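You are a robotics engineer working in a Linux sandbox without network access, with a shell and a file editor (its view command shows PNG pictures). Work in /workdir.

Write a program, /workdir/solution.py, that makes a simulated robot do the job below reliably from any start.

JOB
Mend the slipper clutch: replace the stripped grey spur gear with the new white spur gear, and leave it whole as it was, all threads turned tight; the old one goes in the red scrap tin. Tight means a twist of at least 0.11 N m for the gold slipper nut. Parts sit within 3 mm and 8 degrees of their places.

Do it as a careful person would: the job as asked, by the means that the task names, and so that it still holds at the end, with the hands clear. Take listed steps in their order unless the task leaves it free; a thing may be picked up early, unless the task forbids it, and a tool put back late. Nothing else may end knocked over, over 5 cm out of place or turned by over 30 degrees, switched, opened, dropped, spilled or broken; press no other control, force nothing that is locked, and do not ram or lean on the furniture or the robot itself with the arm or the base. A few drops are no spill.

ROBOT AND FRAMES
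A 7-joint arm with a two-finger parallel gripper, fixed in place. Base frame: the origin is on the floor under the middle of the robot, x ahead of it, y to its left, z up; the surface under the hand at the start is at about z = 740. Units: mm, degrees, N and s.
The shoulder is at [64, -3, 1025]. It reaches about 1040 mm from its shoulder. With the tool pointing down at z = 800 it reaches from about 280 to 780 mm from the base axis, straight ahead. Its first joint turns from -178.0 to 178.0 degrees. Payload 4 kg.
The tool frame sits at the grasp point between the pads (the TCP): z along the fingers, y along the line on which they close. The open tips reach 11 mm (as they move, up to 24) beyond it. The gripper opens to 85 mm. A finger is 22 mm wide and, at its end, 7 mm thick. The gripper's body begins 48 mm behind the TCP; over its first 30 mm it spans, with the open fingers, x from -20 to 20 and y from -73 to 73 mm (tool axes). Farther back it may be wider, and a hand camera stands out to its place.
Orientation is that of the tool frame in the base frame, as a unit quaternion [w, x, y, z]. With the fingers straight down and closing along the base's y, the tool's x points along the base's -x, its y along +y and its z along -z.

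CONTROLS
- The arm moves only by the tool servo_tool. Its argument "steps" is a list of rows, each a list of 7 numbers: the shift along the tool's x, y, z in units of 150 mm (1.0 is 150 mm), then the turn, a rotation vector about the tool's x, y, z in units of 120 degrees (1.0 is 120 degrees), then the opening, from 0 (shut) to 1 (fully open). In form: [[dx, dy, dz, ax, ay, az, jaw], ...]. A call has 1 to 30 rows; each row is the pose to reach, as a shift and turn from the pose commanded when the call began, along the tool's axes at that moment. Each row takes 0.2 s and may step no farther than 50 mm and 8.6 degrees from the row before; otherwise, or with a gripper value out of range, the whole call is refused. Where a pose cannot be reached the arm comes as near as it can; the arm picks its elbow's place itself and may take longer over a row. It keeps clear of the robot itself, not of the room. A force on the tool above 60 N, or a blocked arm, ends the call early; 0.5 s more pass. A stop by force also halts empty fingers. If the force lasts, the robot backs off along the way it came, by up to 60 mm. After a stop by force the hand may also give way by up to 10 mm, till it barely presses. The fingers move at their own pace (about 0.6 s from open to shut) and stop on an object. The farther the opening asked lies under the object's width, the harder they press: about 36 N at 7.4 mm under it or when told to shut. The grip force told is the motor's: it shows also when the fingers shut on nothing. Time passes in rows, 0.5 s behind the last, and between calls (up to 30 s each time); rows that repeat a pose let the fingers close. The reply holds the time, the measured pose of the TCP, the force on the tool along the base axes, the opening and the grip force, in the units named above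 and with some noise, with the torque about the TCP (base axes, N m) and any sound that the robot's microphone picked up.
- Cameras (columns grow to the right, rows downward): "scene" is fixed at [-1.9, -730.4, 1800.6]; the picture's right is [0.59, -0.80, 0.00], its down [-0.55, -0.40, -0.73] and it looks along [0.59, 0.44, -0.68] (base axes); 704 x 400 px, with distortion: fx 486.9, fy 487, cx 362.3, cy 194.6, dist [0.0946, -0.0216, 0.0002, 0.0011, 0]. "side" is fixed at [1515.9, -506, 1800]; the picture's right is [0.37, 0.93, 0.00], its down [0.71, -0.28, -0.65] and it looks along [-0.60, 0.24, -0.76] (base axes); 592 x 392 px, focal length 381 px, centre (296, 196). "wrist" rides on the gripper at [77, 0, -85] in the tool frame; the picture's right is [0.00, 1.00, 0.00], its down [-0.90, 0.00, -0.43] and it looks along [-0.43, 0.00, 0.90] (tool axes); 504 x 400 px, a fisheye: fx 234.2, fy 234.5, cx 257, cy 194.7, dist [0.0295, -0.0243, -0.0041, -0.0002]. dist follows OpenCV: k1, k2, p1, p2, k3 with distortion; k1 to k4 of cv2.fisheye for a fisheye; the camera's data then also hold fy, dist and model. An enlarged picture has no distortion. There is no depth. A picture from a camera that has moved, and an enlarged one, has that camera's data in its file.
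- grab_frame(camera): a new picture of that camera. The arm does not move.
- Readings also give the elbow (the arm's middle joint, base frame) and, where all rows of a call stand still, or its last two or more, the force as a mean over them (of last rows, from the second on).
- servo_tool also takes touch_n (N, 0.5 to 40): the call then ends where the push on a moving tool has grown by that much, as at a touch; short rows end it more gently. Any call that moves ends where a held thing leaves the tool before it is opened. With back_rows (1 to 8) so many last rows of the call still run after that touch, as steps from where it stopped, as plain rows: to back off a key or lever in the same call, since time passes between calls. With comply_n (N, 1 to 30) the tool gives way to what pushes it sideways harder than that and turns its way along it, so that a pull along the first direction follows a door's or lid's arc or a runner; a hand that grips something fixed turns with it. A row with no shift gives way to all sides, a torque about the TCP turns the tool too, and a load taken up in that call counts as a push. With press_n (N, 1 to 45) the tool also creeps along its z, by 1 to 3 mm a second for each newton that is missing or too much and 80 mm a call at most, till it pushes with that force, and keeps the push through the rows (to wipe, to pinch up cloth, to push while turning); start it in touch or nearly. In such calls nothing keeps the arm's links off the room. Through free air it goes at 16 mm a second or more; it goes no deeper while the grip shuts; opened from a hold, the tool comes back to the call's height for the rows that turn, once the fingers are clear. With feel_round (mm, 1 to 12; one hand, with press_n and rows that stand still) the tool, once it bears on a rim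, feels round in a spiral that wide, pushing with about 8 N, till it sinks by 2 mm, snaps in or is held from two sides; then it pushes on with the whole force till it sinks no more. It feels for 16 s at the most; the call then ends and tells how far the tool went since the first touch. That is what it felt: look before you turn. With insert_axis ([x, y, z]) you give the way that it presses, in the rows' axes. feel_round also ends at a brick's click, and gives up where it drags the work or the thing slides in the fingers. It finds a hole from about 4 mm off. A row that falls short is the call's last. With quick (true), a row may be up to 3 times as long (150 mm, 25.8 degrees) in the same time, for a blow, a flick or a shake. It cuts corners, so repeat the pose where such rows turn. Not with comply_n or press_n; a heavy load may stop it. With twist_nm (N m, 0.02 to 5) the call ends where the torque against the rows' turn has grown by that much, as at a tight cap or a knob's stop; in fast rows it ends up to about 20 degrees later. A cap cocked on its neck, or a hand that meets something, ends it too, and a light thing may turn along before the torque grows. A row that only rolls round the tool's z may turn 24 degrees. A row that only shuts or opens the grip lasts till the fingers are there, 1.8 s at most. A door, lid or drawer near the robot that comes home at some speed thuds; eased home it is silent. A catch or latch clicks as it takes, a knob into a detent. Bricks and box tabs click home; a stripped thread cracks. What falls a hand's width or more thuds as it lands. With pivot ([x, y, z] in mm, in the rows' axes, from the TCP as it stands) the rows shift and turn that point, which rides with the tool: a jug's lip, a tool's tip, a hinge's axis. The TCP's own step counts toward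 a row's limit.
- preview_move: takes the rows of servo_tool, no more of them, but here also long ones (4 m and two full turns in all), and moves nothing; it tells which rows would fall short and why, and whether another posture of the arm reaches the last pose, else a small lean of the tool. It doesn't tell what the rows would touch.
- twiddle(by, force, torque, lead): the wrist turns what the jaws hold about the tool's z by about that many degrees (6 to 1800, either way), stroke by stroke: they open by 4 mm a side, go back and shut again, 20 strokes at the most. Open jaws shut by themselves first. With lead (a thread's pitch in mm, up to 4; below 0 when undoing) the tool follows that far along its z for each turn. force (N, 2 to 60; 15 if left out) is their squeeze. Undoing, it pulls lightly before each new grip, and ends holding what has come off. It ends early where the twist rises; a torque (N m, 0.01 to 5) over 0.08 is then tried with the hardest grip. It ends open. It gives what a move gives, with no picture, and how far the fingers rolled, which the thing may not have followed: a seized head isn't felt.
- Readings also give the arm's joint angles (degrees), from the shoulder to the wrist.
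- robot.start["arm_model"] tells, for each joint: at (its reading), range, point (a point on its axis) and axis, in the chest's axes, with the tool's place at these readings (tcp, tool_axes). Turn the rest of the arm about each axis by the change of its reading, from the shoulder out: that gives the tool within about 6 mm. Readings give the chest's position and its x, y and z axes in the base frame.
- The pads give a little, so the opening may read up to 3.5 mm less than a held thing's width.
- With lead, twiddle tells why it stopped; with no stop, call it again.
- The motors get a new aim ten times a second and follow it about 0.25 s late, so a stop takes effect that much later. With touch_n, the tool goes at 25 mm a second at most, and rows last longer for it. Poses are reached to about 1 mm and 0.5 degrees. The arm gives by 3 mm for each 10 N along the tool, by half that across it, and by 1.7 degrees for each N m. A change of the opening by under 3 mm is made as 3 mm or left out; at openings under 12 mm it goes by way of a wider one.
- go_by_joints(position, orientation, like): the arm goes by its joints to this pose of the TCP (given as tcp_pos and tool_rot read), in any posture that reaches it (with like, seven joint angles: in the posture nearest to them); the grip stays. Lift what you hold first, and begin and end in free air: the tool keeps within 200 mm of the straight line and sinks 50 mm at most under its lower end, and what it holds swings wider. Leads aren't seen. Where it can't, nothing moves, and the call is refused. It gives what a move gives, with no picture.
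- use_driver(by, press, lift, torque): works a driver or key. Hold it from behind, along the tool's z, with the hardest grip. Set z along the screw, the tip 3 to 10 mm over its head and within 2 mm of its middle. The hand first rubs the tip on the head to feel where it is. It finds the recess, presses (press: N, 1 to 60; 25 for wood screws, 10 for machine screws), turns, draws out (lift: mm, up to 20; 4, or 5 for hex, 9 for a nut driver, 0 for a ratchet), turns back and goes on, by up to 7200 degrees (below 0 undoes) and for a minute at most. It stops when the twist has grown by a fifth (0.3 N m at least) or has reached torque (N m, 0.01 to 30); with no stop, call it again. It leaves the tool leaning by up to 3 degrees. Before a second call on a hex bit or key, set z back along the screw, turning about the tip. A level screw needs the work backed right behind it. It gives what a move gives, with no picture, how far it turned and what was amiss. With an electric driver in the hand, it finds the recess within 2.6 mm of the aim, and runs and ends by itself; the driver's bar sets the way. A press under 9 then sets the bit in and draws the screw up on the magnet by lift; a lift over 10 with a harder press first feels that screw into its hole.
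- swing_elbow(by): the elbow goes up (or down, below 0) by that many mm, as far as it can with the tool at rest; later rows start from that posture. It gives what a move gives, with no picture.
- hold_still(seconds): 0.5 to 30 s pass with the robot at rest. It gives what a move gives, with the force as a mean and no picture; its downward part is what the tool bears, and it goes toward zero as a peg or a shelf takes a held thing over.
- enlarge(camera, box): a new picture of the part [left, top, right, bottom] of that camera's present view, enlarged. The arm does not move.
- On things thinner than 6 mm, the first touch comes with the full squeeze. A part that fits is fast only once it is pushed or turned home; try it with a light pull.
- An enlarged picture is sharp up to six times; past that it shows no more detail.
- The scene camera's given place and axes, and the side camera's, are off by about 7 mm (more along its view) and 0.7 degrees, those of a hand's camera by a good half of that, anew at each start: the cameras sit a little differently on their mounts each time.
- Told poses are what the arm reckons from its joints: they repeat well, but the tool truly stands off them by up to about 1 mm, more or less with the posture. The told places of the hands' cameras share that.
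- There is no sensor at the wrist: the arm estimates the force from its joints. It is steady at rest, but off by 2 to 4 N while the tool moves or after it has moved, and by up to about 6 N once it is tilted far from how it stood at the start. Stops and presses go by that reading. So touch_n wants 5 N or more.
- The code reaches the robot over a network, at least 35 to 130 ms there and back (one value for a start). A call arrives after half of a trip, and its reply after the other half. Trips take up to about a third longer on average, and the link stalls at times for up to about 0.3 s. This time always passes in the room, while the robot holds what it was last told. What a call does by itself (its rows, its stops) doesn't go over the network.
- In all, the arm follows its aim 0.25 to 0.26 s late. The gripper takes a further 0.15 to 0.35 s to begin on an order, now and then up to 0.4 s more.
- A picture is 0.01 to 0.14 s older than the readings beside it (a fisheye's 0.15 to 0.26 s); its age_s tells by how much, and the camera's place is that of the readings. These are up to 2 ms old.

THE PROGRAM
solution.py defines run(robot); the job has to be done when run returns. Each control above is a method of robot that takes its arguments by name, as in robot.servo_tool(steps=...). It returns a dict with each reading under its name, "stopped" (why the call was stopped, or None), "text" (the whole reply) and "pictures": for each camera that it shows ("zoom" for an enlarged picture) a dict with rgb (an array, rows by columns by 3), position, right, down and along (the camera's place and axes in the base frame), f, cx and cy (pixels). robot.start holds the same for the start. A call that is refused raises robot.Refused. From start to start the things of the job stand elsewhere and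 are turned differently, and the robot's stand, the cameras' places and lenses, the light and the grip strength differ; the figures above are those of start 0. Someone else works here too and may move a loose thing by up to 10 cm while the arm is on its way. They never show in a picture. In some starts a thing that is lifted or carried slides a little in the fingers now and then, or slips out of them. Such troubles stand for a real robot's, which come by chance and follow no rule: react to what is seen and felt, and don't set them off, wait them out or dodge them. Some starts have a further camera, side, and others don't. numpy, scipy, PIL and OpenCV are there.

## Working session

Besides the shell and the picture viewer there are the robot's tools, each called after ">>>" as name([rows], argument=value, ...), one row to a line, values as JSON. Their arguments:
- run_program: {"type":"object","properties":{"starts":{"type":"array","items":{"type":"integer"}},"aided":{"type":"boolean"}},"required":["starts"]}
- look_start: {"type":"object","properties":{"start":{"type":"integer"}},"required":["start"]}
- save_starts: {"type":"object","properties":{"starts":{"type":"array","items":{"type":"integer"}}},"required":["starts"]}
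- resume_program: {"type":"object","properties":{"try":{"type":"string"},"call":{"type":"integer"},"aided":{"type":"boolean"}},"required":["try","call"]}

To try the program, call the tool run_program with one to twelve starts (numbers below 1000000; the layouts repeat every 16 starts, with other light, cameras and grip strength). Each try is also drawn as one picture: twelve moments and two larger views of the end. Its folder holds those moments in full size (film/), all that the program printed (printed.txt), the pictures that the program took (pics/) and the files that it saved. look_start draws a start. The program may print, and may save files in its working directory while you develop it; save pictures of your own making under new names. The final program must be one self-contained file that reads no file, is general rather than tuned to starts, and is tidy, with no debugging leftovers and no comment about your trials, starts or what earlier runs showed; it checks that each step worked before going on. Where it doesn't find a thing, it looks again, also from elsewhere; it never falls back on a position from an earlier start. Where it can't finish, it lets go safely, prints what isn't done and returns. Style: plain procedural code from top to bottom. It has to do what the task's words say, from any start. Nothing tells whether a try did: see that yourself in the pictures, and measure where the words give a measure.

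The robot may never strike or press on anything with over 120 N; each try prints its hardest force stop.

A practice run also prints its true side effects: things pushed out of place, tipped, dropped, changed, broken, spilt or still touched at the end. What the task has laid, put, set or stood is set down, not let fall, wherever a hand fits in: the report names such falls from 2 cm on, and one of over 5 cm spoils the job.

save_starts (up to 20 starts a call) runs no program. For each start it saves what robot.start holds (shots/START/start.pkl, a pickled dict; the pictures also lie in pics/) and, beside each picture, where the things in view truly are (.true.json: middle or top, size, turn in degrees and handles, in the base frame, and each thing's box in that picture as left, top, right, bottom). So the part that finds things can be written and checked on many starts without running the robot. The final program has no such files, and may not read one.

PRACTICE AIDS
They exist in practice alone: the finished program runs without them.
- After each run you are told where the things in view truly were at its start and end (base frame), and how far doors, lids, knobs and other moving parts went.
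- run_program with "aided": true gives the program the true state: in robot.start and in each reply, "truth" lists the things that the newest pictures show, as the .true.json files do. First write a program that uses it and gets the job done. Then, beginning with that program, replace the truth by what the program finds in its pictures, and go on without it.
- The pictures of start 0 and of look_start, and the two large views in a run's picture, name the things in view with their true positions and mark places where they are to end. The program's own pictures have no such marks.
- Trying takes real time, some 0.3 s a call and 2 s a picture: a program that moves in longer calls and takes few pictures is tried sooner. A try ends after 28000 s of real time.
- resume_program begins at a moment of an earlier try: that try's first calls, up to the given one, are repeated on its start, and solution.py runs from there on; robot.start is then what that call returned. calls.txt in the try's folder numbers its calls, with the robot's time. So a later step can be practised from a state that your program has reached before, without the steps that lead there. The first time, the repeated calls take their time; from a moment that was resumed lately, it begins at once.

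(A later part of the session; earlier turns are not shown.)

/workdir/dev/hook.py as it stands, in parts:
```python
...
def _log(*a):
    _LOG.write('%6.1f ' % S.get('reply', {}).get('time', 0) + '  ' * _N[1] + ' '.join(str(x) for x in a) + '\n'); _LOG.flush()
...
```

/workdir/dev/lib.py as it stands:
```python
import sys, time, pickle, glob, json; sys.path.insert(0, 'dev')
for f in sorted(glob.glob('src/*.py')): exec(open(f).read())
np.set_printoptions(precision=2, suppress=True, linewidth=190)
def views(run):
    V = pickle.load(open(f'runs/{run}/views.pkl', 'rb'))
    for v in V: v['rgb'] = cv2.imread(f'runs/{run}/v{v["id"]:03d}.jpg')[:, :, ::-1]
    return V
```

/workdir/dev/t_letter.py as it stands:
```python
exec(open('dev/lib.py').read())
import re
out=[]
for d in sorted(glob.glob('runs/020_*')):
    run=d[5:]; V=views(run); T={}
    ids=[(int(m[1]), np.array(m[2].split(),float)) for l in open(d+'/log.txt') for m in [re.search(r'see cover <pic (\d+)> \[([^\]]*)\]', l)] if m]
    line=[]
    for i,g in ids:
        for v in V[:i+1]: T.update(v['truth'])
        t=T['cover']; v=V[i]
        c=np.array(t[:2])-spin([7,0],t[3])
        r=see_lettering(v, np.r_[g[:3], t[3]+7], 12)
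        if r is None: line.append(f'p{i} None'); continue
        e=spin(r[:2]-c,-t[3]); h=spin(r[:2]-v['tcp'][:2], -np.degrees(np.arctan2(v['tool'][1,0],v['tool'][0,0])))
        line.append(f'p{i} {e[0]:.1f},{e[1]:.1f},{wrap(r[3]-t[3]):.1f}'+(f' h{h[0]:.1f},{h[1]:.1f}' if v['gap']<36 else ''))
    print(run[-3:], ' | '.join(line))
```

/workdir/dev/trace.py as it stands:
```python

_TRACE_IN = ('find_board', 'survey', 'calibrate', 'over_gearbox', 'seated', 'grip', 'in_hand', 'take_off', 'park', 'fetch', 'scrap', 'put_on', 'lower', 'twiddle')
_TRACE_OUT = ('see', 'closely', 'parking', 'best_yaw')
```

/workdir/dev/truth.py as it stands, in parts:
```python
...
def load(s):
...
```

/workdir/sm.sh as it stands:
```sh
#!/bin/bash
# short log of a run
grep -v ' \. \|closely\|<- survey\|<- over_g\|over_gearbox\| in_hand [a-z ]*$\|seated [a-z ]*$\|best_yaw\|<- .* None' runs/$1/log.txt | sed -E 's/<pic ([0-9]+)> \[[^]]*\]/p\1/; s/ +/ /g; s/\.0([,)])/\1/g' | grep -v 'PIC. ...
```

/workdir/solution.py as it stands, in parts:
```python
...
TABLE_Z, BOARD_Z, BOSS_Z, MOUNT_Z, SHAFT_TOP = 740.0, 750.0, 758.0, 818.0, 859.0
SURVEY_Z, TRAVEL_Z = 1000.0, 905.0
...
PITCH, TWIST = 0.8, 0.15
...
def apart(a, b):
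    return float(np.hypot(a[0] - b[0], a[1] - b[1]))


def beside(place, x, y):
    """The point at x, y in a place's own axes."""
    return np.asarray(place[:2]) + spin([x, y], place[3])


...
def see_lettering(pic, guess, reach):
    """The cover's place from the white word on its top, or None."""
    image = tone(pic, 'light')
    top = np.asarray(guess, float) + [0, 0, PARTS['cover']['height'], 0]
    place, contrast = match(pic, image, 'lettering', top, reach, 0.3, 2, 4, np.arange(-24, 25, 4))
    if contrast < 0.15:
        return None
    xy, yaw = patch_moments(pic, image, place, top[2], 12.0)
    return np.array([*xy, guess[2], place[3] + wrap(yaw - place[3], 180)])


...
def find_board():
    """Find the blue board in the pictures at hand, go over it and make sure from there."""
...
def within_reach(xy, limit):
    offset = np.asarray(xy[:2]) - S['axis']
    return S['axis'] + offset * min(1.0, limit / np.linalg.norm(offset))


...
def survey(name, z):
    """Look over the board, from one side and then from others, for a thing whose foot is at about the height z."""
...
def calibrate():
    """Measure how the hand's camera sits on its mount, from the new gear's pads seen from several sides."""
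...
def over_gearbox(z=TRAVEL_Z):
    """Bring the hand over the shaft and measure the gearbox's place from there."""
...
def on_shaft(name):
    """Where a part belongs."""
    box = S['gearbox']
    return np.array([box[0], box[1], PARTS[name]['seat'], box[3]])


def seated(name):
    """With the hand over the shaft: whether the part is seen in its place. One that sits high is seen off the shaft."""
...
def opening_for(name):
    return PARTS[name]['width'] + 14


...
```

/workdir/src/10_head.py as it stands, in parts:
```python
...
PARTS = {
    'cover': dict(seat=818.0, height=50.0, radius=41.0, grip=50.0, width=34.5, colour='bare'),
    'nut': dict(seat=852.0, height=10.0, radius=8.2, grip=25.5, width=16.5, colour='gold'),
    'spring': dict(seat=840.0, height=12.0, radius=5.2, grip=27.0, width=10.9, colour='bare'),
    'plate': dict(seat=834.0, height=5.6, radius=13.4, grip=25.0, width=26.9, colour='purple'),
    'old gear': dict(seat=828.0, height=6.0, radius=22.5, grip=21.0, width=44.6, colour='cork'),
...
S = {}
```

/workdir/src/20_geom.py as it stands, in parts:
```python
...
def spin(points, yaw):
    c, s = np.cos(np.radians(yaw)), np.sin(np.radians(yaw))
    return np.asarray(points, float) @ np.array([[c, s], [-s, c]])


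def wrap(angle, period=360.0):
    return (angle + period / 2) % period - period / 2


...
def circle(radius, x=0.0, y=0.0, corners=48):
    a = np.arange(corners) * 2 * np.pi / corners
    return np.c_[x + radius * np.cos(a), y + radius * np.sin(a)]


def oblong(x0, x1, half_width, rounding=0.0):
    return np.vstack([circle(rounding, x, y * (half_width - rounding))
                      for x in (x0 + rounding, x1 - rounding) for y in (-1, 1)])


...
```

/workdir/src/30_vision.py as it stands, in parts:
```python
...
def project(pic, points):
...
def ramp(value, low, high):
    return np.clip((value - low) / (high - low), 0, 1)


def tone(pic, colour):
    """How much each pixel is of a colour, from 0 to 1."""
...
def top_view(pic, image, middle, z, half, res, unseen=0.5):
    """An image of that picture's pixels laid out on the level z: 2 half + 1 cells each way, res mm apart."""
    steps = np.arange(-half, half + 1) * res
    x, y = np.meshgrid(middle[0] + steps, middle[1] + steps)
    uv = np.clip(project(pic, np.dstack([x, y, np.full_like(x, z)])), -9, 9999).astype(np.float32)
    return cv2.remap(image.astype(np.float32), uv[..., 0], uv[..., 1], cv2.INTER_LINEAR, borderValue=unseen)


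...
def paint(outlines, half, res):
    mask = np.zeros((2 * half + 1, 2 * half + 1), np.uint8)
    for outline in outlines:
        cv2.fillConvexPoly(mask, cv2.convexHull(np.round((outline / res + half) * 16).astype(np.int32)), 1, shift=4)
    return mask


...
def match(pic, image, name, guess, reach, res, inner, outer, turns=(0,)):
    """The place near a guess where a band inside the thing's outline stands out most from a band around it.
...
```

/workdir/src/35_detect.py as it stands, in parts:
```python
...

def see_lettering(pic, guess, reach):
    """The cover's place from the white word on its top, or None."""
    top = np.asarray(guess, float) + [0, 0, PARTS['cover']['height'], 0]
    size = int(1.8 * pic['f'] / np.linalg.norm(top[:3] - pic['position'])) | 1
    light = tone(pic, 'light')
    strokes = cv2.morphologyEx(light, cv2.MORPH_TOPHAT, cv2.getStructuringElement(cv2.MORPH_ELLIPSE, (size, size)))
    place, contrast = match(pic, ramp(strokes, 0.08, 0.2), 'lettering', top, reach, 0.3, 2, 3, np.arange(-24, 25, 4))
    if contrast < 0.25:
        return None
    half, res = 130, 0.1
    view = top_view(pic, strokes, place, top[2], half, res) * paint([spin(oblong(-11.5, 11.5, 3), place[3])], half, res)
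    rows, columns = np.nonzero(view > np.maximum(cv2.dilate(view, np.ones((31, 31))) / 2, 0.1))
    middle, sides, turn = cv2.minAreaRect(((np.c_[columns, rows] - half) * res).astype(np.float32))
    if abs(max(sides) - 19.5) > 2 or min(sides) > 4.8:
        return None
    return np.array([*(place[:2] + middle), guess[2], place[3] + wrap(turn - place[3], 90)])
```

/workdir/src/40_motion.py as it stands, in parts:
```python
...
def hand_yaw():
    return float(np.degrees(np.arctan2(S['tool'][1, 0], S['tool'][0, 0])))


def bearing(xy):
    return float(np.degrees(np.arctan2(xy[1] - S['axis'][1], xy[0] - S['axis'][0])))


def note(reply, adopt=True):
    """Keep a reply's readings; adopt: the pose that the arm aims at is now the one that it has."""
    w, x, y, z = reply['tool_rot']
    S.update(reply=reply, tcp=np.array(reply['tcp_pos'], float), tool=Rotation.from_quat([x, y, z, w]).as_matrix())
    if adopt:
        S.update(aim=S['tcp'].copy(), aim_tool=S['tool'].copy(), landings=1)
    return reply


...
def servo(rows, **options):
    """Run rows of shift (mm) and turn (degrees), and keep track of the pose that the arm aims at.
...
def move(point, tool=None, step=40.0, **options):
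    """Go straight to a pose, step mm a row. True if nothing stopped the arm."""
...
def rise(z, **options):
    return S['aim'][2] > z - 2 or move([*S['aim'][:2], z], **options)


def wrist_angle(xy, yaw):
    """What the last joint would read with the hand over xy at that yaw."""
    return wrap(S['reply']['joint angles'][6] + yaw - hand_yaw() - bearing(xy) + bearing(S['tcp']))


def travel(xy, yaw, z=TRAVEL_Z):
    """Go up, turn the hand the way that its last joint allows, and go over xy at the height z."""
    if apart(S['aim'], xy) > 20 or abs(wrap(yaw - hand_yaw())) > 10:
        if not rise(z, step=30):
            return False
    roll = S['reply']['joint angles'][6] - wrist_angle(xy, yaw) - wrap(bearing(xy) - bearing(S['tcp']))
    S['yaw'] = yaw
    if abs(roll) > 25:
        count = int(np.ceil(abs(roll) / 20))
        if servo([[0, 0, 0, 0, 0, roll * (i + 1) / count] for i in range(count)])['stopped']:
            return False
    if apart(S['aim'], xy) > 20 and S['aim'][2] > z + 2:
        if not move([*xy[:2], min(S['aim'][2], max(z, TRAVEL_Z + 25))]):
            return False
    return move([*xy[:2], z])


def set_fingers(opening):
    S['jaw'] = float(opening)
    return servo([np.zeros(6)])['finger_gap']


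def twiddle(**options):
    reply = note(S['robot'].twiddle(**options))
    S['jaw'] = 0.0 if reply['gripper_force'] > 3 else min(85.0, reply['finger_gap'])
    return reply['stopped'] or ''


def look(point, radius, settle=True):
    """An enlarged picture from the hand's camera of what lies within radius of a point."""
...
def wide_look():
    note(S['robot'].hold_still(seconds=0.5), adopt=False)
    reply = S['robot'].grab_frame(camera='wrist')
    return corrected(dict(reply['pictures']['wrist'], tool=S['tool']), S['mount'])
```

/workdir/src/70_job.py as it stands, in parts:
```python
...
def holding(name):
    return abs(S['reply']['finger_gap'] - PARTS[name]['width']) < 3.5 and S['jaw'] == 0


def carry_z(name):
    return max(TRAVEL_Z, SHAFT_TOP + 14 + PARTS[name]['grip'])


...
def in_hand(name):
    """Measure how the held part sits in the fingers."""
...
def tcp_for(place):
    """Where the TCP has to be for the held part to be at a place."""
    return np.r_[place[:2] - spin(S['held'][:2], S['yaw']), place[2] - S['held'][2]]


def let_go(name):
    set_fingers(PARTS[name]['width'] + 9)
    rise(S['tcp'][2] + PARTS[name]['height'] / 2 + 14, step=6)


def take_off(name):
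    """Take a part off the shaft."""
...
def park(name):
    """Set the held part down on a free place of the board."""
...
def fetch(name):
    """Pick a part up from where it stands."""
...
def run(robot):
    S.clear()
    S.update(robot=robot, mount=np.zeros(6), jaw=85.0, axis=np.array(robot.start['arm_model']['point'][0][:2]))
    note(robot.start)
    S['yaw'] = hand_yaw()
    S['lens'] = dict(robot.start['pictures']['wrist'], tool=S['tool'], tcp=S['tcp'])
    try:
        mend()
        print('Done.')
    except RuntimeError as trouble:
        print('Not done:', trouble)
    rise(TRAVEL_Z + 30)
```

View /workdir/m.png

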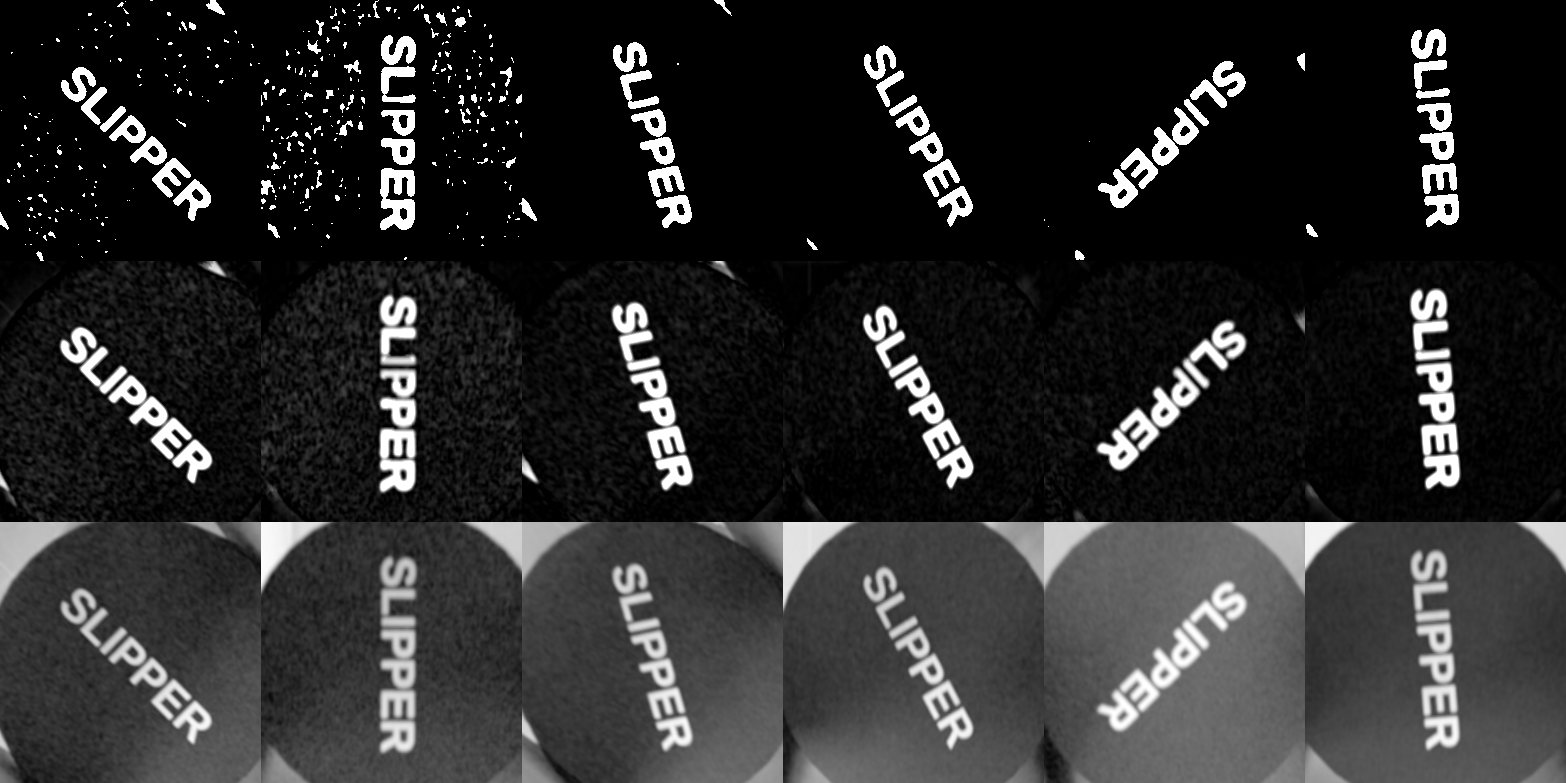

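```bash
cd /workdir && python - <<'EOF'
s = open('src/35_detect.py').read()
i = s.index('def see_lettering')
s = s[:i] + '''def see_lettering(pic, guess, reach):
    """The cover's place from the white word on its top, or None."""
    top = np.asarray(guess, float) + [0, 0, PARTS['cover']['height'], 0]
    size = int(1.8 * pic['f'] / np.linalg.norm(top[:3] - pic['position'])) | 1
    strokes = cv2.morphologyEx(tone(pic, 'light'), cv2.MORPH_TOPHAT, cv2.getStructuringElement(cv2.MORPH_ELLIPSE, (size, size)))
    place, contrast = match(pic, ramp(strokes, 0.15, 0.35), 'lettering', top, reach, 0.3, 2, 3, np.arange(-24, 25, 4))
    if contrast < 0.25:
        return None
    half, res = 260, 0.05
    view = top_view(pic, strokes, place, top[2], half, res) * paint([spin(oblong(-11.5, 11.5, 3), place[3])], half, res)
    rows, columns = np.nonzero(view > view.max() / 2)
    middle, sides, turn = cv2.minAreaRect(((np.c_[columns, rows] - half) * res).astype(np.float32))
    m = cv2.moments((view > view.max() / 2).astype(np.uint8)); S['dbg'] = (np.degrees(np.arctan2(2 * m['mu11'], m['mu20'] - m['mu02'])) / 2, sides, contrast)
    if abs(max(sides) - 19.5) > 2 or min(sides) > 4.8:
        return None
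    return np.array([*(place[:2] + middle), guess[2], place[3] + wrap(turn - place[3], 90)])


'''
open('src/35_detect.py','w').write(s)
s=open('dev/t_letter.py').read()
s=s.replace("{e[0]:.1f},{e[1]:.1f},{wrap(r[3]-t[3]):.1f}'+(f' h{h[0]:.1f},{h[1]:.1f}' if v['gap']<36 else '')", "{wrap(r[3]-t[3]):.1f} {wrap(S[\"dbg\"][0]-t[3],180):.1f} {max(S[\"dbg\"][1]):.1f} {S[\"dbg\"][2]:.2f}'")
open('dev/t_letter3.py','w').write(s)
EOF
python dev/t_letter3.py
```

```text
100 p16 0.0 0.8 19.4 0.66 | p17 0.0 0.7 19.4 0.66 | p18 0.0 0.6 19.4 0.59 | p19 0.7 0.8 19.3 0.42
101 p16 0.0 0.8 19.5 0.63 | p17 -0.3 0.3 19.4 0.64 | p18 0.0 0.7 19.3 0.54 | p19 0.6 1.0 19.4 0.46
102 p16 0.2 1.1 19.4 0.61 | p17 0.3 1.0 19.3 0.62 | p18 0.4 1.0 19.5 0.64 | p19 0.6 0.8 19.4 0.51 | p63 0.6 0.9 19.3 0.52 | p64 -1.2 -0.7 19.1 0.60 | p66 -1.1 -0.4 19.3 0.62 | p68 0.1 0.8 19.4 0.65
103 p16 0.0 0.5 19.5 0.66 | p17 -0.4 0.1 19.4 0.68 | p18 0.6 1.2 19.5 0.62 | p19 0.9 2.8 19.1 0.31 | p66 -0.2 2.0 19.0 0.31 | p67 2.0 3.1 18.5 0.66 | p69 0.8 1.8 18.5 0.64 | p71 -0.1 0.2 19.6 0.66
104 p16 0.0 0.6 19.3 0.64 | p17 -0.1 0.6 19.2 0.62 | p18 -0.0 0.6 19.2 0.56 | p19 0.4 0.7 19.3 0.58 | p63 0.5 0.8 19.3 0.57 | p64 -0.6 -0.1 19.3 0.52 | p66 -0.7 -0.0 19.4 0.60 | p68 0.0 1.0 19.3 0.64
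105 p16 0.2 0.8 19.4 0.62 | p17 0.2 0.8 19.3 0.65 | p18 0.8 1.3 19.5 0.66 | p19 0.0 1.4 19.1 0.30
106 p16 0.0 0.6 19.4 0.66 | p17 0.2 1.1 19.4 0.64 | p18 -0.1 0.4 19.0 0.55 | p19 -0.2 -0.1 19.3 0.51 | p63 -0.4 0.2 19.2 0.52 | p64 -0.6 -0.2 19.2 0.54 | p66 -0.7 -0.2 19.3 0.60 | p68 -0.6 0.3 19.4 0.66
107 p16 0.0 0.9 19.3 0.62 | p17 0.0 0.9 19.3 0.61 | p18 -0.2 0.6 19.2 0.61 | p19 0.5 0.9 19.3 0.54 | p63 0.4 0.7 19.2 0.54 | p64 0.5 1.1 19.3 0.59 | p66 0.6 1.2 19.2 0.59 | p68 0.2 1.1 19.5 0.62
108 p16 0.0 0.7 19.4 0.66 | p17 0.0 0.7 19.4 0.66 | p18 0.2 0.8 19.2 0.67 | p19 0.3 0.6 19.3 0.56 | p63 0.3 0.2 19.3 0.53 | p64 1.9 3.0 19.0 0.62 | p66 2.4 3.2 19.0 0.64 | p68 0.7 1.2 19.6 0.66
109 p16 0.0 0.5 19.4 0.66 | p17 -0.7 0.0 19.4 0.68 | p18 -0.1 0.4 19.4 0.59 | p19 -0.1 0.0 19.2 0.43 | p63 0.0 0.1 19.3 0.48 | p64 -0.8 -0.2 19.2 0.57 | p66 -1.0 -0.4 19.4 0.62 | p68 0.4 1.0 19.5 0.65
110 p16 0.0 0.7 19.3 0.62 | p17 0.0 0.6 19.4 0.60 | p18 -0.5 0.2 19.7 0.63 | p19 0.3 0.5 19.4 0.58 | p63 0.5 0.8 19.3 0.56 | p64 -1.2 -0.7 19.0 0.57 | p66 -1.9 -1.4 19.2 0.58 | p68 -0.3 0.6 19.5 0.63
111 p16 0.0 0.6 19.4 0.63 | p17 0.2 0.8 19.7 0.66 | p18 -0.6 0.3 19.7 0.67 | p19 -0.1 0.1 19.5 0.49
```

```bash
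cd /workdir && python - <<'EOF'
s = open('src/35_detect.py').read()
s = '\n'.join(l for l in s.split('\n') if "S['dbg']" not in l)
s = s.replace("ramp(strokes, 0.15, 0.35)", "ramp(strokes, 0.1, 0.3)").replace("if contrast < 0.25:\n        return None\n    half", "if contrast < 0.15:\n        return None\n    half")
open('src/35_detect.py','w').write(s)
EOF
python dev/t_letter.py | grep -c None
cat > dev/t_top.py <<'EOF'
exec(open('dev/lib.py').read())
ims=[]
for d in sorted(glob.glob('runs/020_*')):
    V=views(d[5:]); 
    v=[v for v in V if v.get('model')=='fisheye'][-1]
    T={}
    for w in V[:v['id']+1]: T.update(w['truth'])
    b=T['box']
    x,y=np.meshgrid(np.arange(-330,270,1.2), np.arange(200,-200,-1.2))
    P=np.dstack([spin(np.dstack([x,y]),b[3])+b[:2], np.full_like(x,750)])
    uv=project(v,P).astype(np.float32)
    im=cv2.remap(np.ascontiguousarray(v['rgb'][:,:,::-1]),uv[...,0],uv[...,1],cv2.INTER_LINEAR)
    cv2.circle(im,(int((111+330)/1.2),int((200-15)/1.2)),10,(0,255,0),1)
    cv2.putText(im,d[-3:]+str(b),(5,15),0,.5,(0,255,255),1)
    ims.append(im)
cv2.imwrite('m.png', np.vstack([np.hstack(ims[i:i+3]) for i in range(0,12,3)]))
EOF
python dev/t_top.py
```

```text
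0
```

View /workdir/m.png

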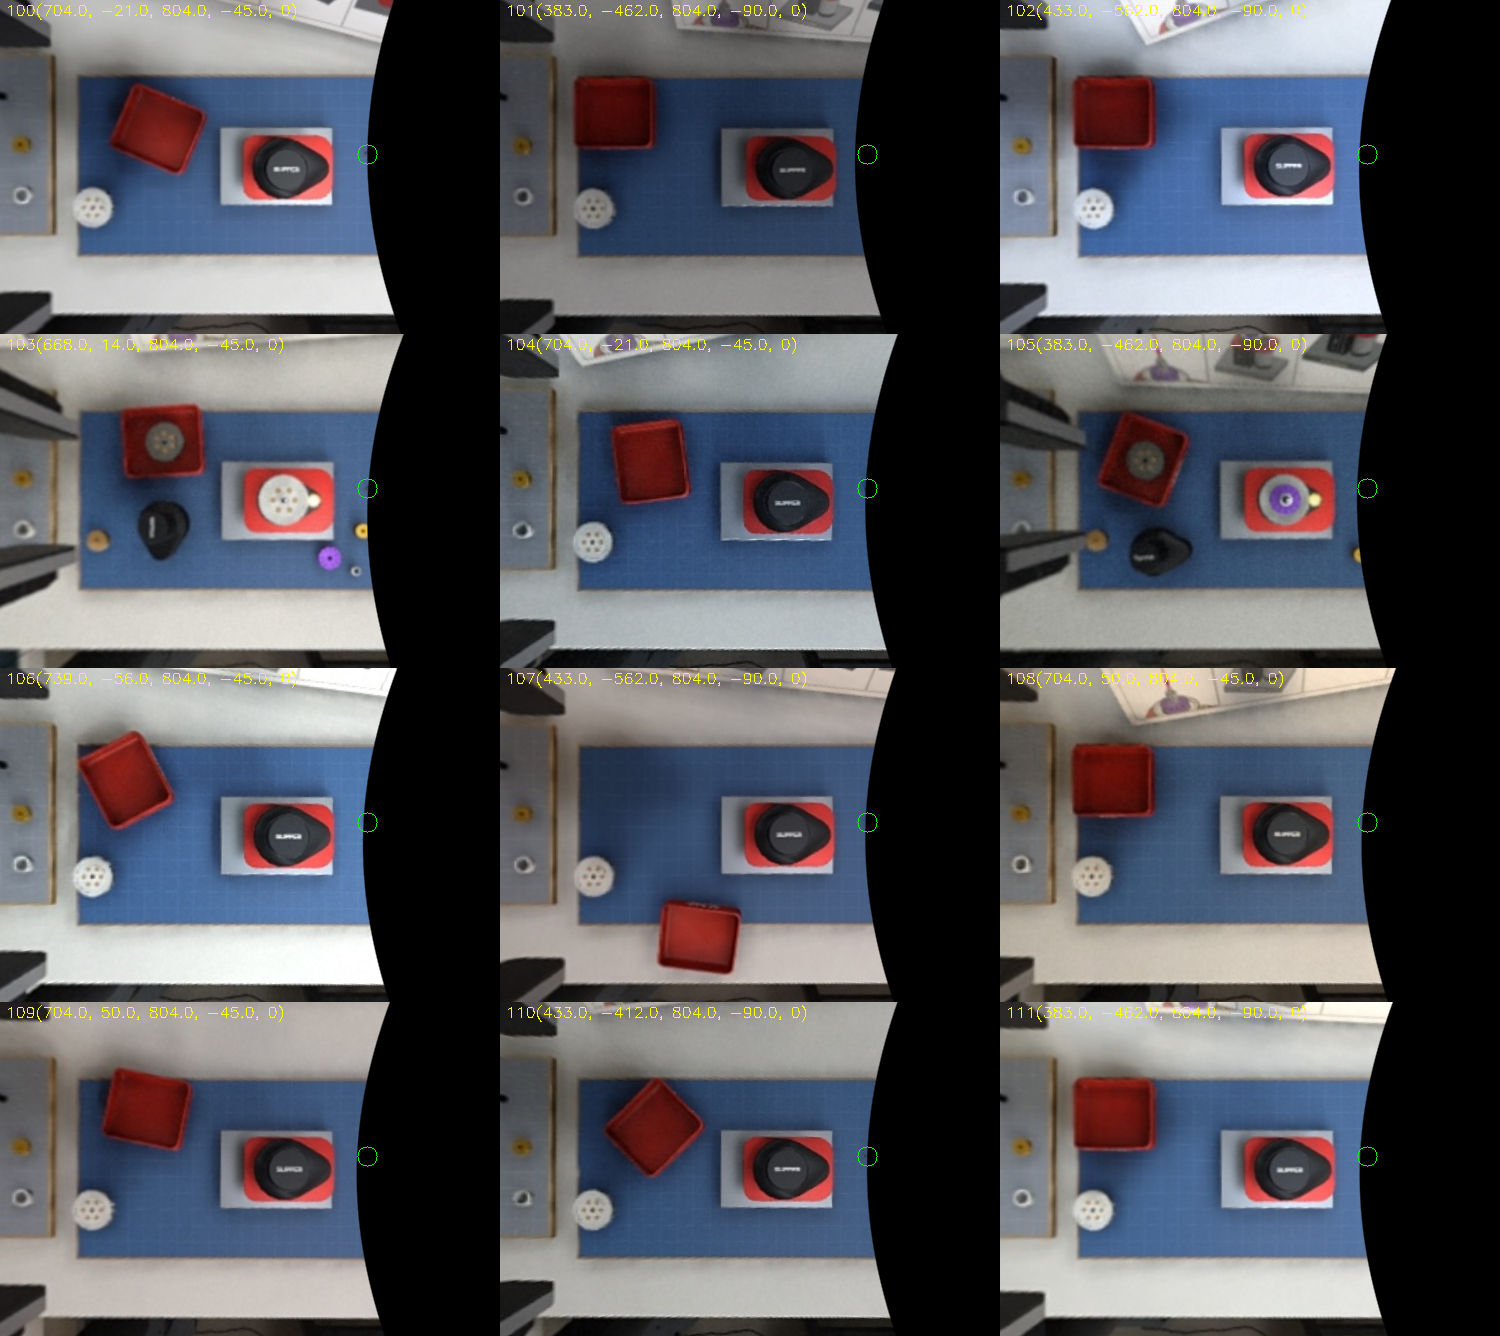

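```bash
cd /workdir && ./sm.sh 020_start103 150 | grep -A3 -B3 "survey plate\|survey nut\|survey spring" | head -20; cat > dev/t_bias.py <<'EOF'
exec(open('dev/lib.py').read())
import re, collections
B=collections.defaultdict(list)
for d in sorted(glob.glob('runs/020_*')+glob.glob('runs/019_*')):
    box=None; prev=''
    for l in open(d+'/log.txt'):
        m=re.search(r'see ([a-z ]+) <pic (\d+)> \[[^\]]*\] (\d+) -> \[([^\]]*)\]', l)
        if not m: continue
        p=np.array(m[4].split(),float)
        if m[1]=='gearbox': box=p
        elif m[3]=='10': B[m[1]].append(spin(p[:2]-box[:2],-box[3]))
for k,v in B.items():
    v=np.array(v); print(k,len(v),np.median(v,0),np.std(v[np.abs(v).max(1)<2],0))
EOF
python dev/t_bias.py; python - <<'EOF'
import json,glob,numpy as np
for s in range(16):
    T={}
    for f in glob.glob(f'shots/{s}/pics/*.true.json'):
        j=json.load(open(f))
        for t in (j if isinstance(j,list) else j.get('things',[])): T[t['name']]=t
    if s==0: print([ (k, {a:b for a,b in v.items() if a not in('name','box')}) for k,v in T.items() if 'leaflet' in k or 'grey parts' in k or 'stand' in k])
    b=T['test gearbox']; 
    for k,t in T.items():
        if 'leaflet' in k and 'centre' in t:
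            a=np.radians(b['yaw']); o=np.array(t['centre'][:2])-b['centre'][:2]
            print(s,k,round(o[0]*np.cos(a)+o[1]*np.sin(a)),round(-o[0]*np.sin(a)+o[1]*np.cos(a)),t['centre'][2],t['yaw']-b['yaw'],t.get('size'))
EOF
```

```text
 410.8 fetch plate
 416.6 PIC 46 tcp [635.7 -68.4 812.3] yaw -136.8 {'plate': (664, -78, 753, -138, 0)}
 416.6 see plate p46 15 -> None 
 416.6 survey plate 750.00
 423.9 see plate p48 15 -> [664.61 -79.15 750. -46.85] 
 430.6 see plate p49 15 -> [664.19 -78.41 750. -46.85] 
 430.6 grip plate [664.19 -78.41 750. -46.85]
cover 24 [0.16 0.13] [0.52 0.25]
nut 24 [ 0.19 -0.03] [0.18 0.09]
plate 27 [-0.13 -0.08] [0.21 0.2 ]
old gear 12 [-0.02  0.01] [0.15 0.4 ]
new gear 12 [ 0.28 -0.02] [0.14 0.19]
[('shock stand', {'centre': [52.0, 458.0, 767.0], 'size': [116.0, 72.0, 35.0], 'yaw': 0.0, 'tilt': 0, 'foot_top_z': [750.0, 785.0]}), ('grey parts board', {'centre': [52.0, 458.0, 753.0], 'size': [480.0, 220.0, 26.0], 'yaw': 0.0, 'tilt': 0, 'foot_top_z': [740.0, 766.0]})]Traceback (most recent call last):
  File "<stdin>", line 8, in <module>
KeyError: 'test gearbox'
```

```bash
cd /workdir && cp -r src src_v1 && python - <<'EOF'
s = open('src/40_motion.py').read()
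s = s.replace("""    if adopt:
        S.update(aim=""", """    S['heard'] += str(reply.get('heard') or '')
    if adopt:
        S.update(aim=""")
s = s.replace('''def wrist_angle(''', '''def feel_down(point, force, step=1.0):
    """Feel down to just past a point, and again after an early touch. Gives how far over the point the hand stays."""
    last = np.inf
    while point[2] + 1 < S['tcp'][2] < last - 1:
        last = S['tcp'][2]
        move(np.asarray(point) - [0, 0, 2.5], step=step, touch_n=force)
    return S['tcp'][2] - point[2]


def roll(angle, **options):
    """Turn the hand about its own axis, clockwise as seen from above."""
    count = int(np.ceil(abs(angle) / 20))
    return not servo([[0, 0, 0, 0, 0, angle * (i + 1) / count] for i in range(count)], **options)['stopped']


def wrist_angle(''')
old = s[s.index("    roll = S['reply']"):s.index("    if apart(S['aim'], xy) > 20 and S['aim'][2] > z + 2")]
s = s.replace(old, """    turn = S['reply']['joint angles'][6] - wrist_angle(xy, yaw) - wrap(bearing(xy) - bearing(S['tcp']))
    S['yaw'] = yaw
    if abs(turn) > 25 and not roll(turn):
        return False
""")
open('src/40_motion.py','w').write(s)
s = open('src/70_job.py').read()
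s = s.replace("jaw=85.0, axis", "jaw=85.0, heard='', axis")
open('src/70_job.py','w').write(s)
EOF
cat > dev/exp1.py <<'EOF'

import os
def mend():
    k = int(os.getcwd().split('start')[-1].split('/')[0]) if 'start' in os.getcwd() else 0
    print(os.getcwd())
    find_board()
    S['gearbox'] = survey('gearbox', MOUNT_Z)
    calibrate()
    S['boss'] = S['new gear']
    S['gearbox'] = survey('gearbox', MOUNT_Z)
    S['tin'] = survey('tin', BOARD_Z)
    take_off('cover'); park('cover')
    take_off('nut')
    for off, feel in (((0, 0), 0), ((0, 0), 4), ((2, 0), 4), ((0, 2.5), 4), ((-3, 0), 4), ((0, -2.5), 0), ((1.2, 0), 0), ((0, 0), 4)):
        _log('=== TEST', off, feel)
        over_gearbox(TRAVEL_Z)
        h = S['held'].copy(); in_hand('nut'); S['held'] = h
        travel(S['gearbox'], hand_yaw() + 150 - S['reply']['joint angles'][6])
        tip = tcp_for(np.r_[S['gearbox'][:2] + off, SHAFT_TOP])
        move(tip + [0, 0, 7], step=10)
        _log('feel', feel_down(tip - [0, 0, 4], 5), 'off', S['tcp'] - tip)
        if feel:
            r = servo([np.zeros(6)] * 2, press_n=8, feel_round=feel); _log(r['text'].split('\n')[0], 'off', S['tcp'] - tip)
        roll(300, press_n=5)
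        S['yaw'] = hand_yaw()
        _log('off', S['tcp'][:2] - S['gearbox'][:2], S['tcp'][2])
        z = S['tcp'][2]
        free = move(S['aim'] + [0, 0, 14], step=1.5, touch_n=10)
        _log('pull free', free, S['tcp'][2] - z)
        note(S['robot'].hold_still(seconds=0.5), adopt=False)
        if not free:
            move([*S['aim'][:2], z], step=2)
            look(on_shaft('nut'), 30)
            _log(twiddle(by=-1800, lead=-PITCH, force=30))
            set_fingers(0)
            S['held'] = np.array([0, 0, -PARTS['nut']['grip'], 0])
        rise(TRAVEL_Z, step=4)
        if not holding('nut'): break
    park('nut')
    over_gearbox(); look(on_shaft('spring'), 38)
    take_off('spring')
    over_gearbox(); look(on_shaft('spring'), 38)
    p = np.r_[beside(S['board'], -60, -150), TABLE_Z, S['board'][3] - 90]
    travel(p, p[3]); pt = tcp_for(p); move(pt + [0, 0, 10], step=25); feel_down(pt, 5); let_go('spring'); rise(pt[2] + 45)
    look(p, 30); rise(TRAVEL_Z); look(p, 30); travel(within_reach(beside(S['board'], -110, 0), 610), S['board'][3], SURVEY_Z); wide_look(); look(p, 35)
    fetch('cover')
    name = 'cover'
    over_gearbox(carry_z(name)); in_hand(name)
    place = on_shaft(name)
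    S['yaw'] = place[3] - wrap(S['held'][3])
    point = tcp_for(place)
    move(point + [0, 0, 40], step=10)
    move(point + [0, 0, 12], step=4, touch_n=8)
    _log('feel', feel_down(point, 6))
    set_fingers(opening_for(name))
    rise(TRAVEL_Z + 10, step=10)
    over_gearbox(TRAVEL_Z + 10); seated(name)
    set_fingers(0)
    for f in (20, 28, 36, 44):
        top = np.r_[beside(place, 3, 0), 868 + 24.5]
        move(top + [0, 0, 6], step=10)
        _log('feel', feel_down(top, 5))
        servo([np.zeros(6)] * 10, press_n=f)
        rise(TRAVEL_Z + 10, step=10)
        look(place, 40)
        if 'snap' in S['heard']: break
EOF
cat src/*.py dev/exp1.py dev/trace.py dev/hook.py > solution.py; python -m py_compile solution.py
```

```text
(no output)
```

>>> run_program(starts=[101,106], aided=true)

```text
start 101: the program ran to its end; ended at 65 s after 68 calls; force stops 0; side effects: none; picture: runs/021_start101/film.png
truly, at the start (base frame, mm): new white spur gear middle [335.0, -250.0, 761.0], turned -90.0 degrees; black gear cover middle [383.0, -469.0, 843.0], turned -90.0 degrees; red scrap tin top [445.0, -274.0, 754.0], turned -90.0 degrees
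truly, at the end (base frame, mm): new white spur gear middle [335.0, -250.0, 761.0], turned -90.0 degrees; black gear cover middle [383.0, -469.0, 843.0], turned -90.0 degrees; red scrap tin top [445.0, -274.0, 754.0], turned -90.0 degrees; red scrap tin middle [445.0, -274.0, 759.0], turned -90.0 degrees; gold spring cup middle [408.0, -162.0, 754.0], turned -90.0 degrees; black rod end middle [466.0, -135.0, 761.0], turned -90.0 degrees; white spring divider middle [348.0, -162.0, 753.0], turned -90.0 degrees; long red spring middle [408.0, -109.0, 765.0], turned -90.0 degrees; test gearbox middle [383.0, -462.0, 804.0], turned -90.0 degrees; short blue spring middle [348.0, -109.0, 758.0], turned -90.0 degrees; blue parts board middle [383.0, -462.0, 751.0], turned -90.0 degrees; gold shock body middle [405.0, -55.0, 767.0], turned -90.0 degrees; slipper clutch leaflet middle [632.0, -558.0, 873.0], turned -94.0 degrees; shock stand middle [408.0, 48.0, 767.0], turned -90.0 degrees; grey parts board middle [408.0, 48.0, 753.0], turned -90.0 degrees; shock pair leaflet middle [667.0, 48.0, 873.0], turned -90.0 degrees
/workdir/runs/021_start101
Not done: the cover does not come off
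sim 65.2 real 28 pics 21

start 106: the program ran to its end; ended at 804 s after 318 calls; force stops 0; side effects: none; picture: runs/021_start106/film.png
truly, at the start (base frame, mm): new white spur gear middle [555.0, 60.0, 761.0], turned -45.0 degrees; black gear cover middle [744.0, -61.0, 843.0], turned -45.0 degrees; red scrap tin top [660.0, 112.0, 754.0], turned 73.0 degrees; white spring divider middle [502.0, 131.0, 753.0], turned -45.0 degrees; short blue spring middle [465.0, 169.0, 758.0], turned -45.0 degrees; gold spring cup middle [545.0, 174.0, 754.0], turned -45.0 degrees; long red spring middle [507.0, 211.0, 765.0], turned -45.0 degrees; gold shock body middle [467.0, 247.0, 767.0], turned -45.0 degrees; red scrap tin middle [660.0, 112.0, 759.0], turned 73.0 degrees; test gearbox middle [739.0, -56.0, 804.0], turned -45.0 degrees; black rod end middle [566.0, 234.0, 761.0], turned -45.0 degrees; blue parts board middle [739.0, -56.0, 751.0], turned -45.0 degrees
truly, at the end (base frame, mm): new white spur gear middle [555.0, 60.0, 761.0], turned -45.0 degrees; slipper spring middle [594.0, -117.0, 746.0], turned -136.0 degrees; gold slipper nut middle [678.0, -119.0, 755.0], turned -150.0 degrees; black gear cover middle [744.0, -57.0, 843.0], turned -46.0 degrees; red scrap tin top [661.0, 112.0, 754.0], turned 73.0 degrees; test gearbox middle [740.0, -52.0, 804.0], turned -47.0 degrees; blue parts board middle [739.0, -56.0, 751.0], turned -45.0 degrees; red scrap tin middle [661.0, 112.0, 759.0], turned 73.0 degrees; slipper clutch leaflet middle [963.0, 116.0, 873.0], turned -52.0 degrees; long red spring middle [507.0, 211.0, 765.0], turned -45.0 degrees; gold shock body middle [467.0, 247.0, 767.0], turned -45.0 degrees
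/workdir/runs/021_start106
Done.
sim 803.5 real 545 pics 65
```

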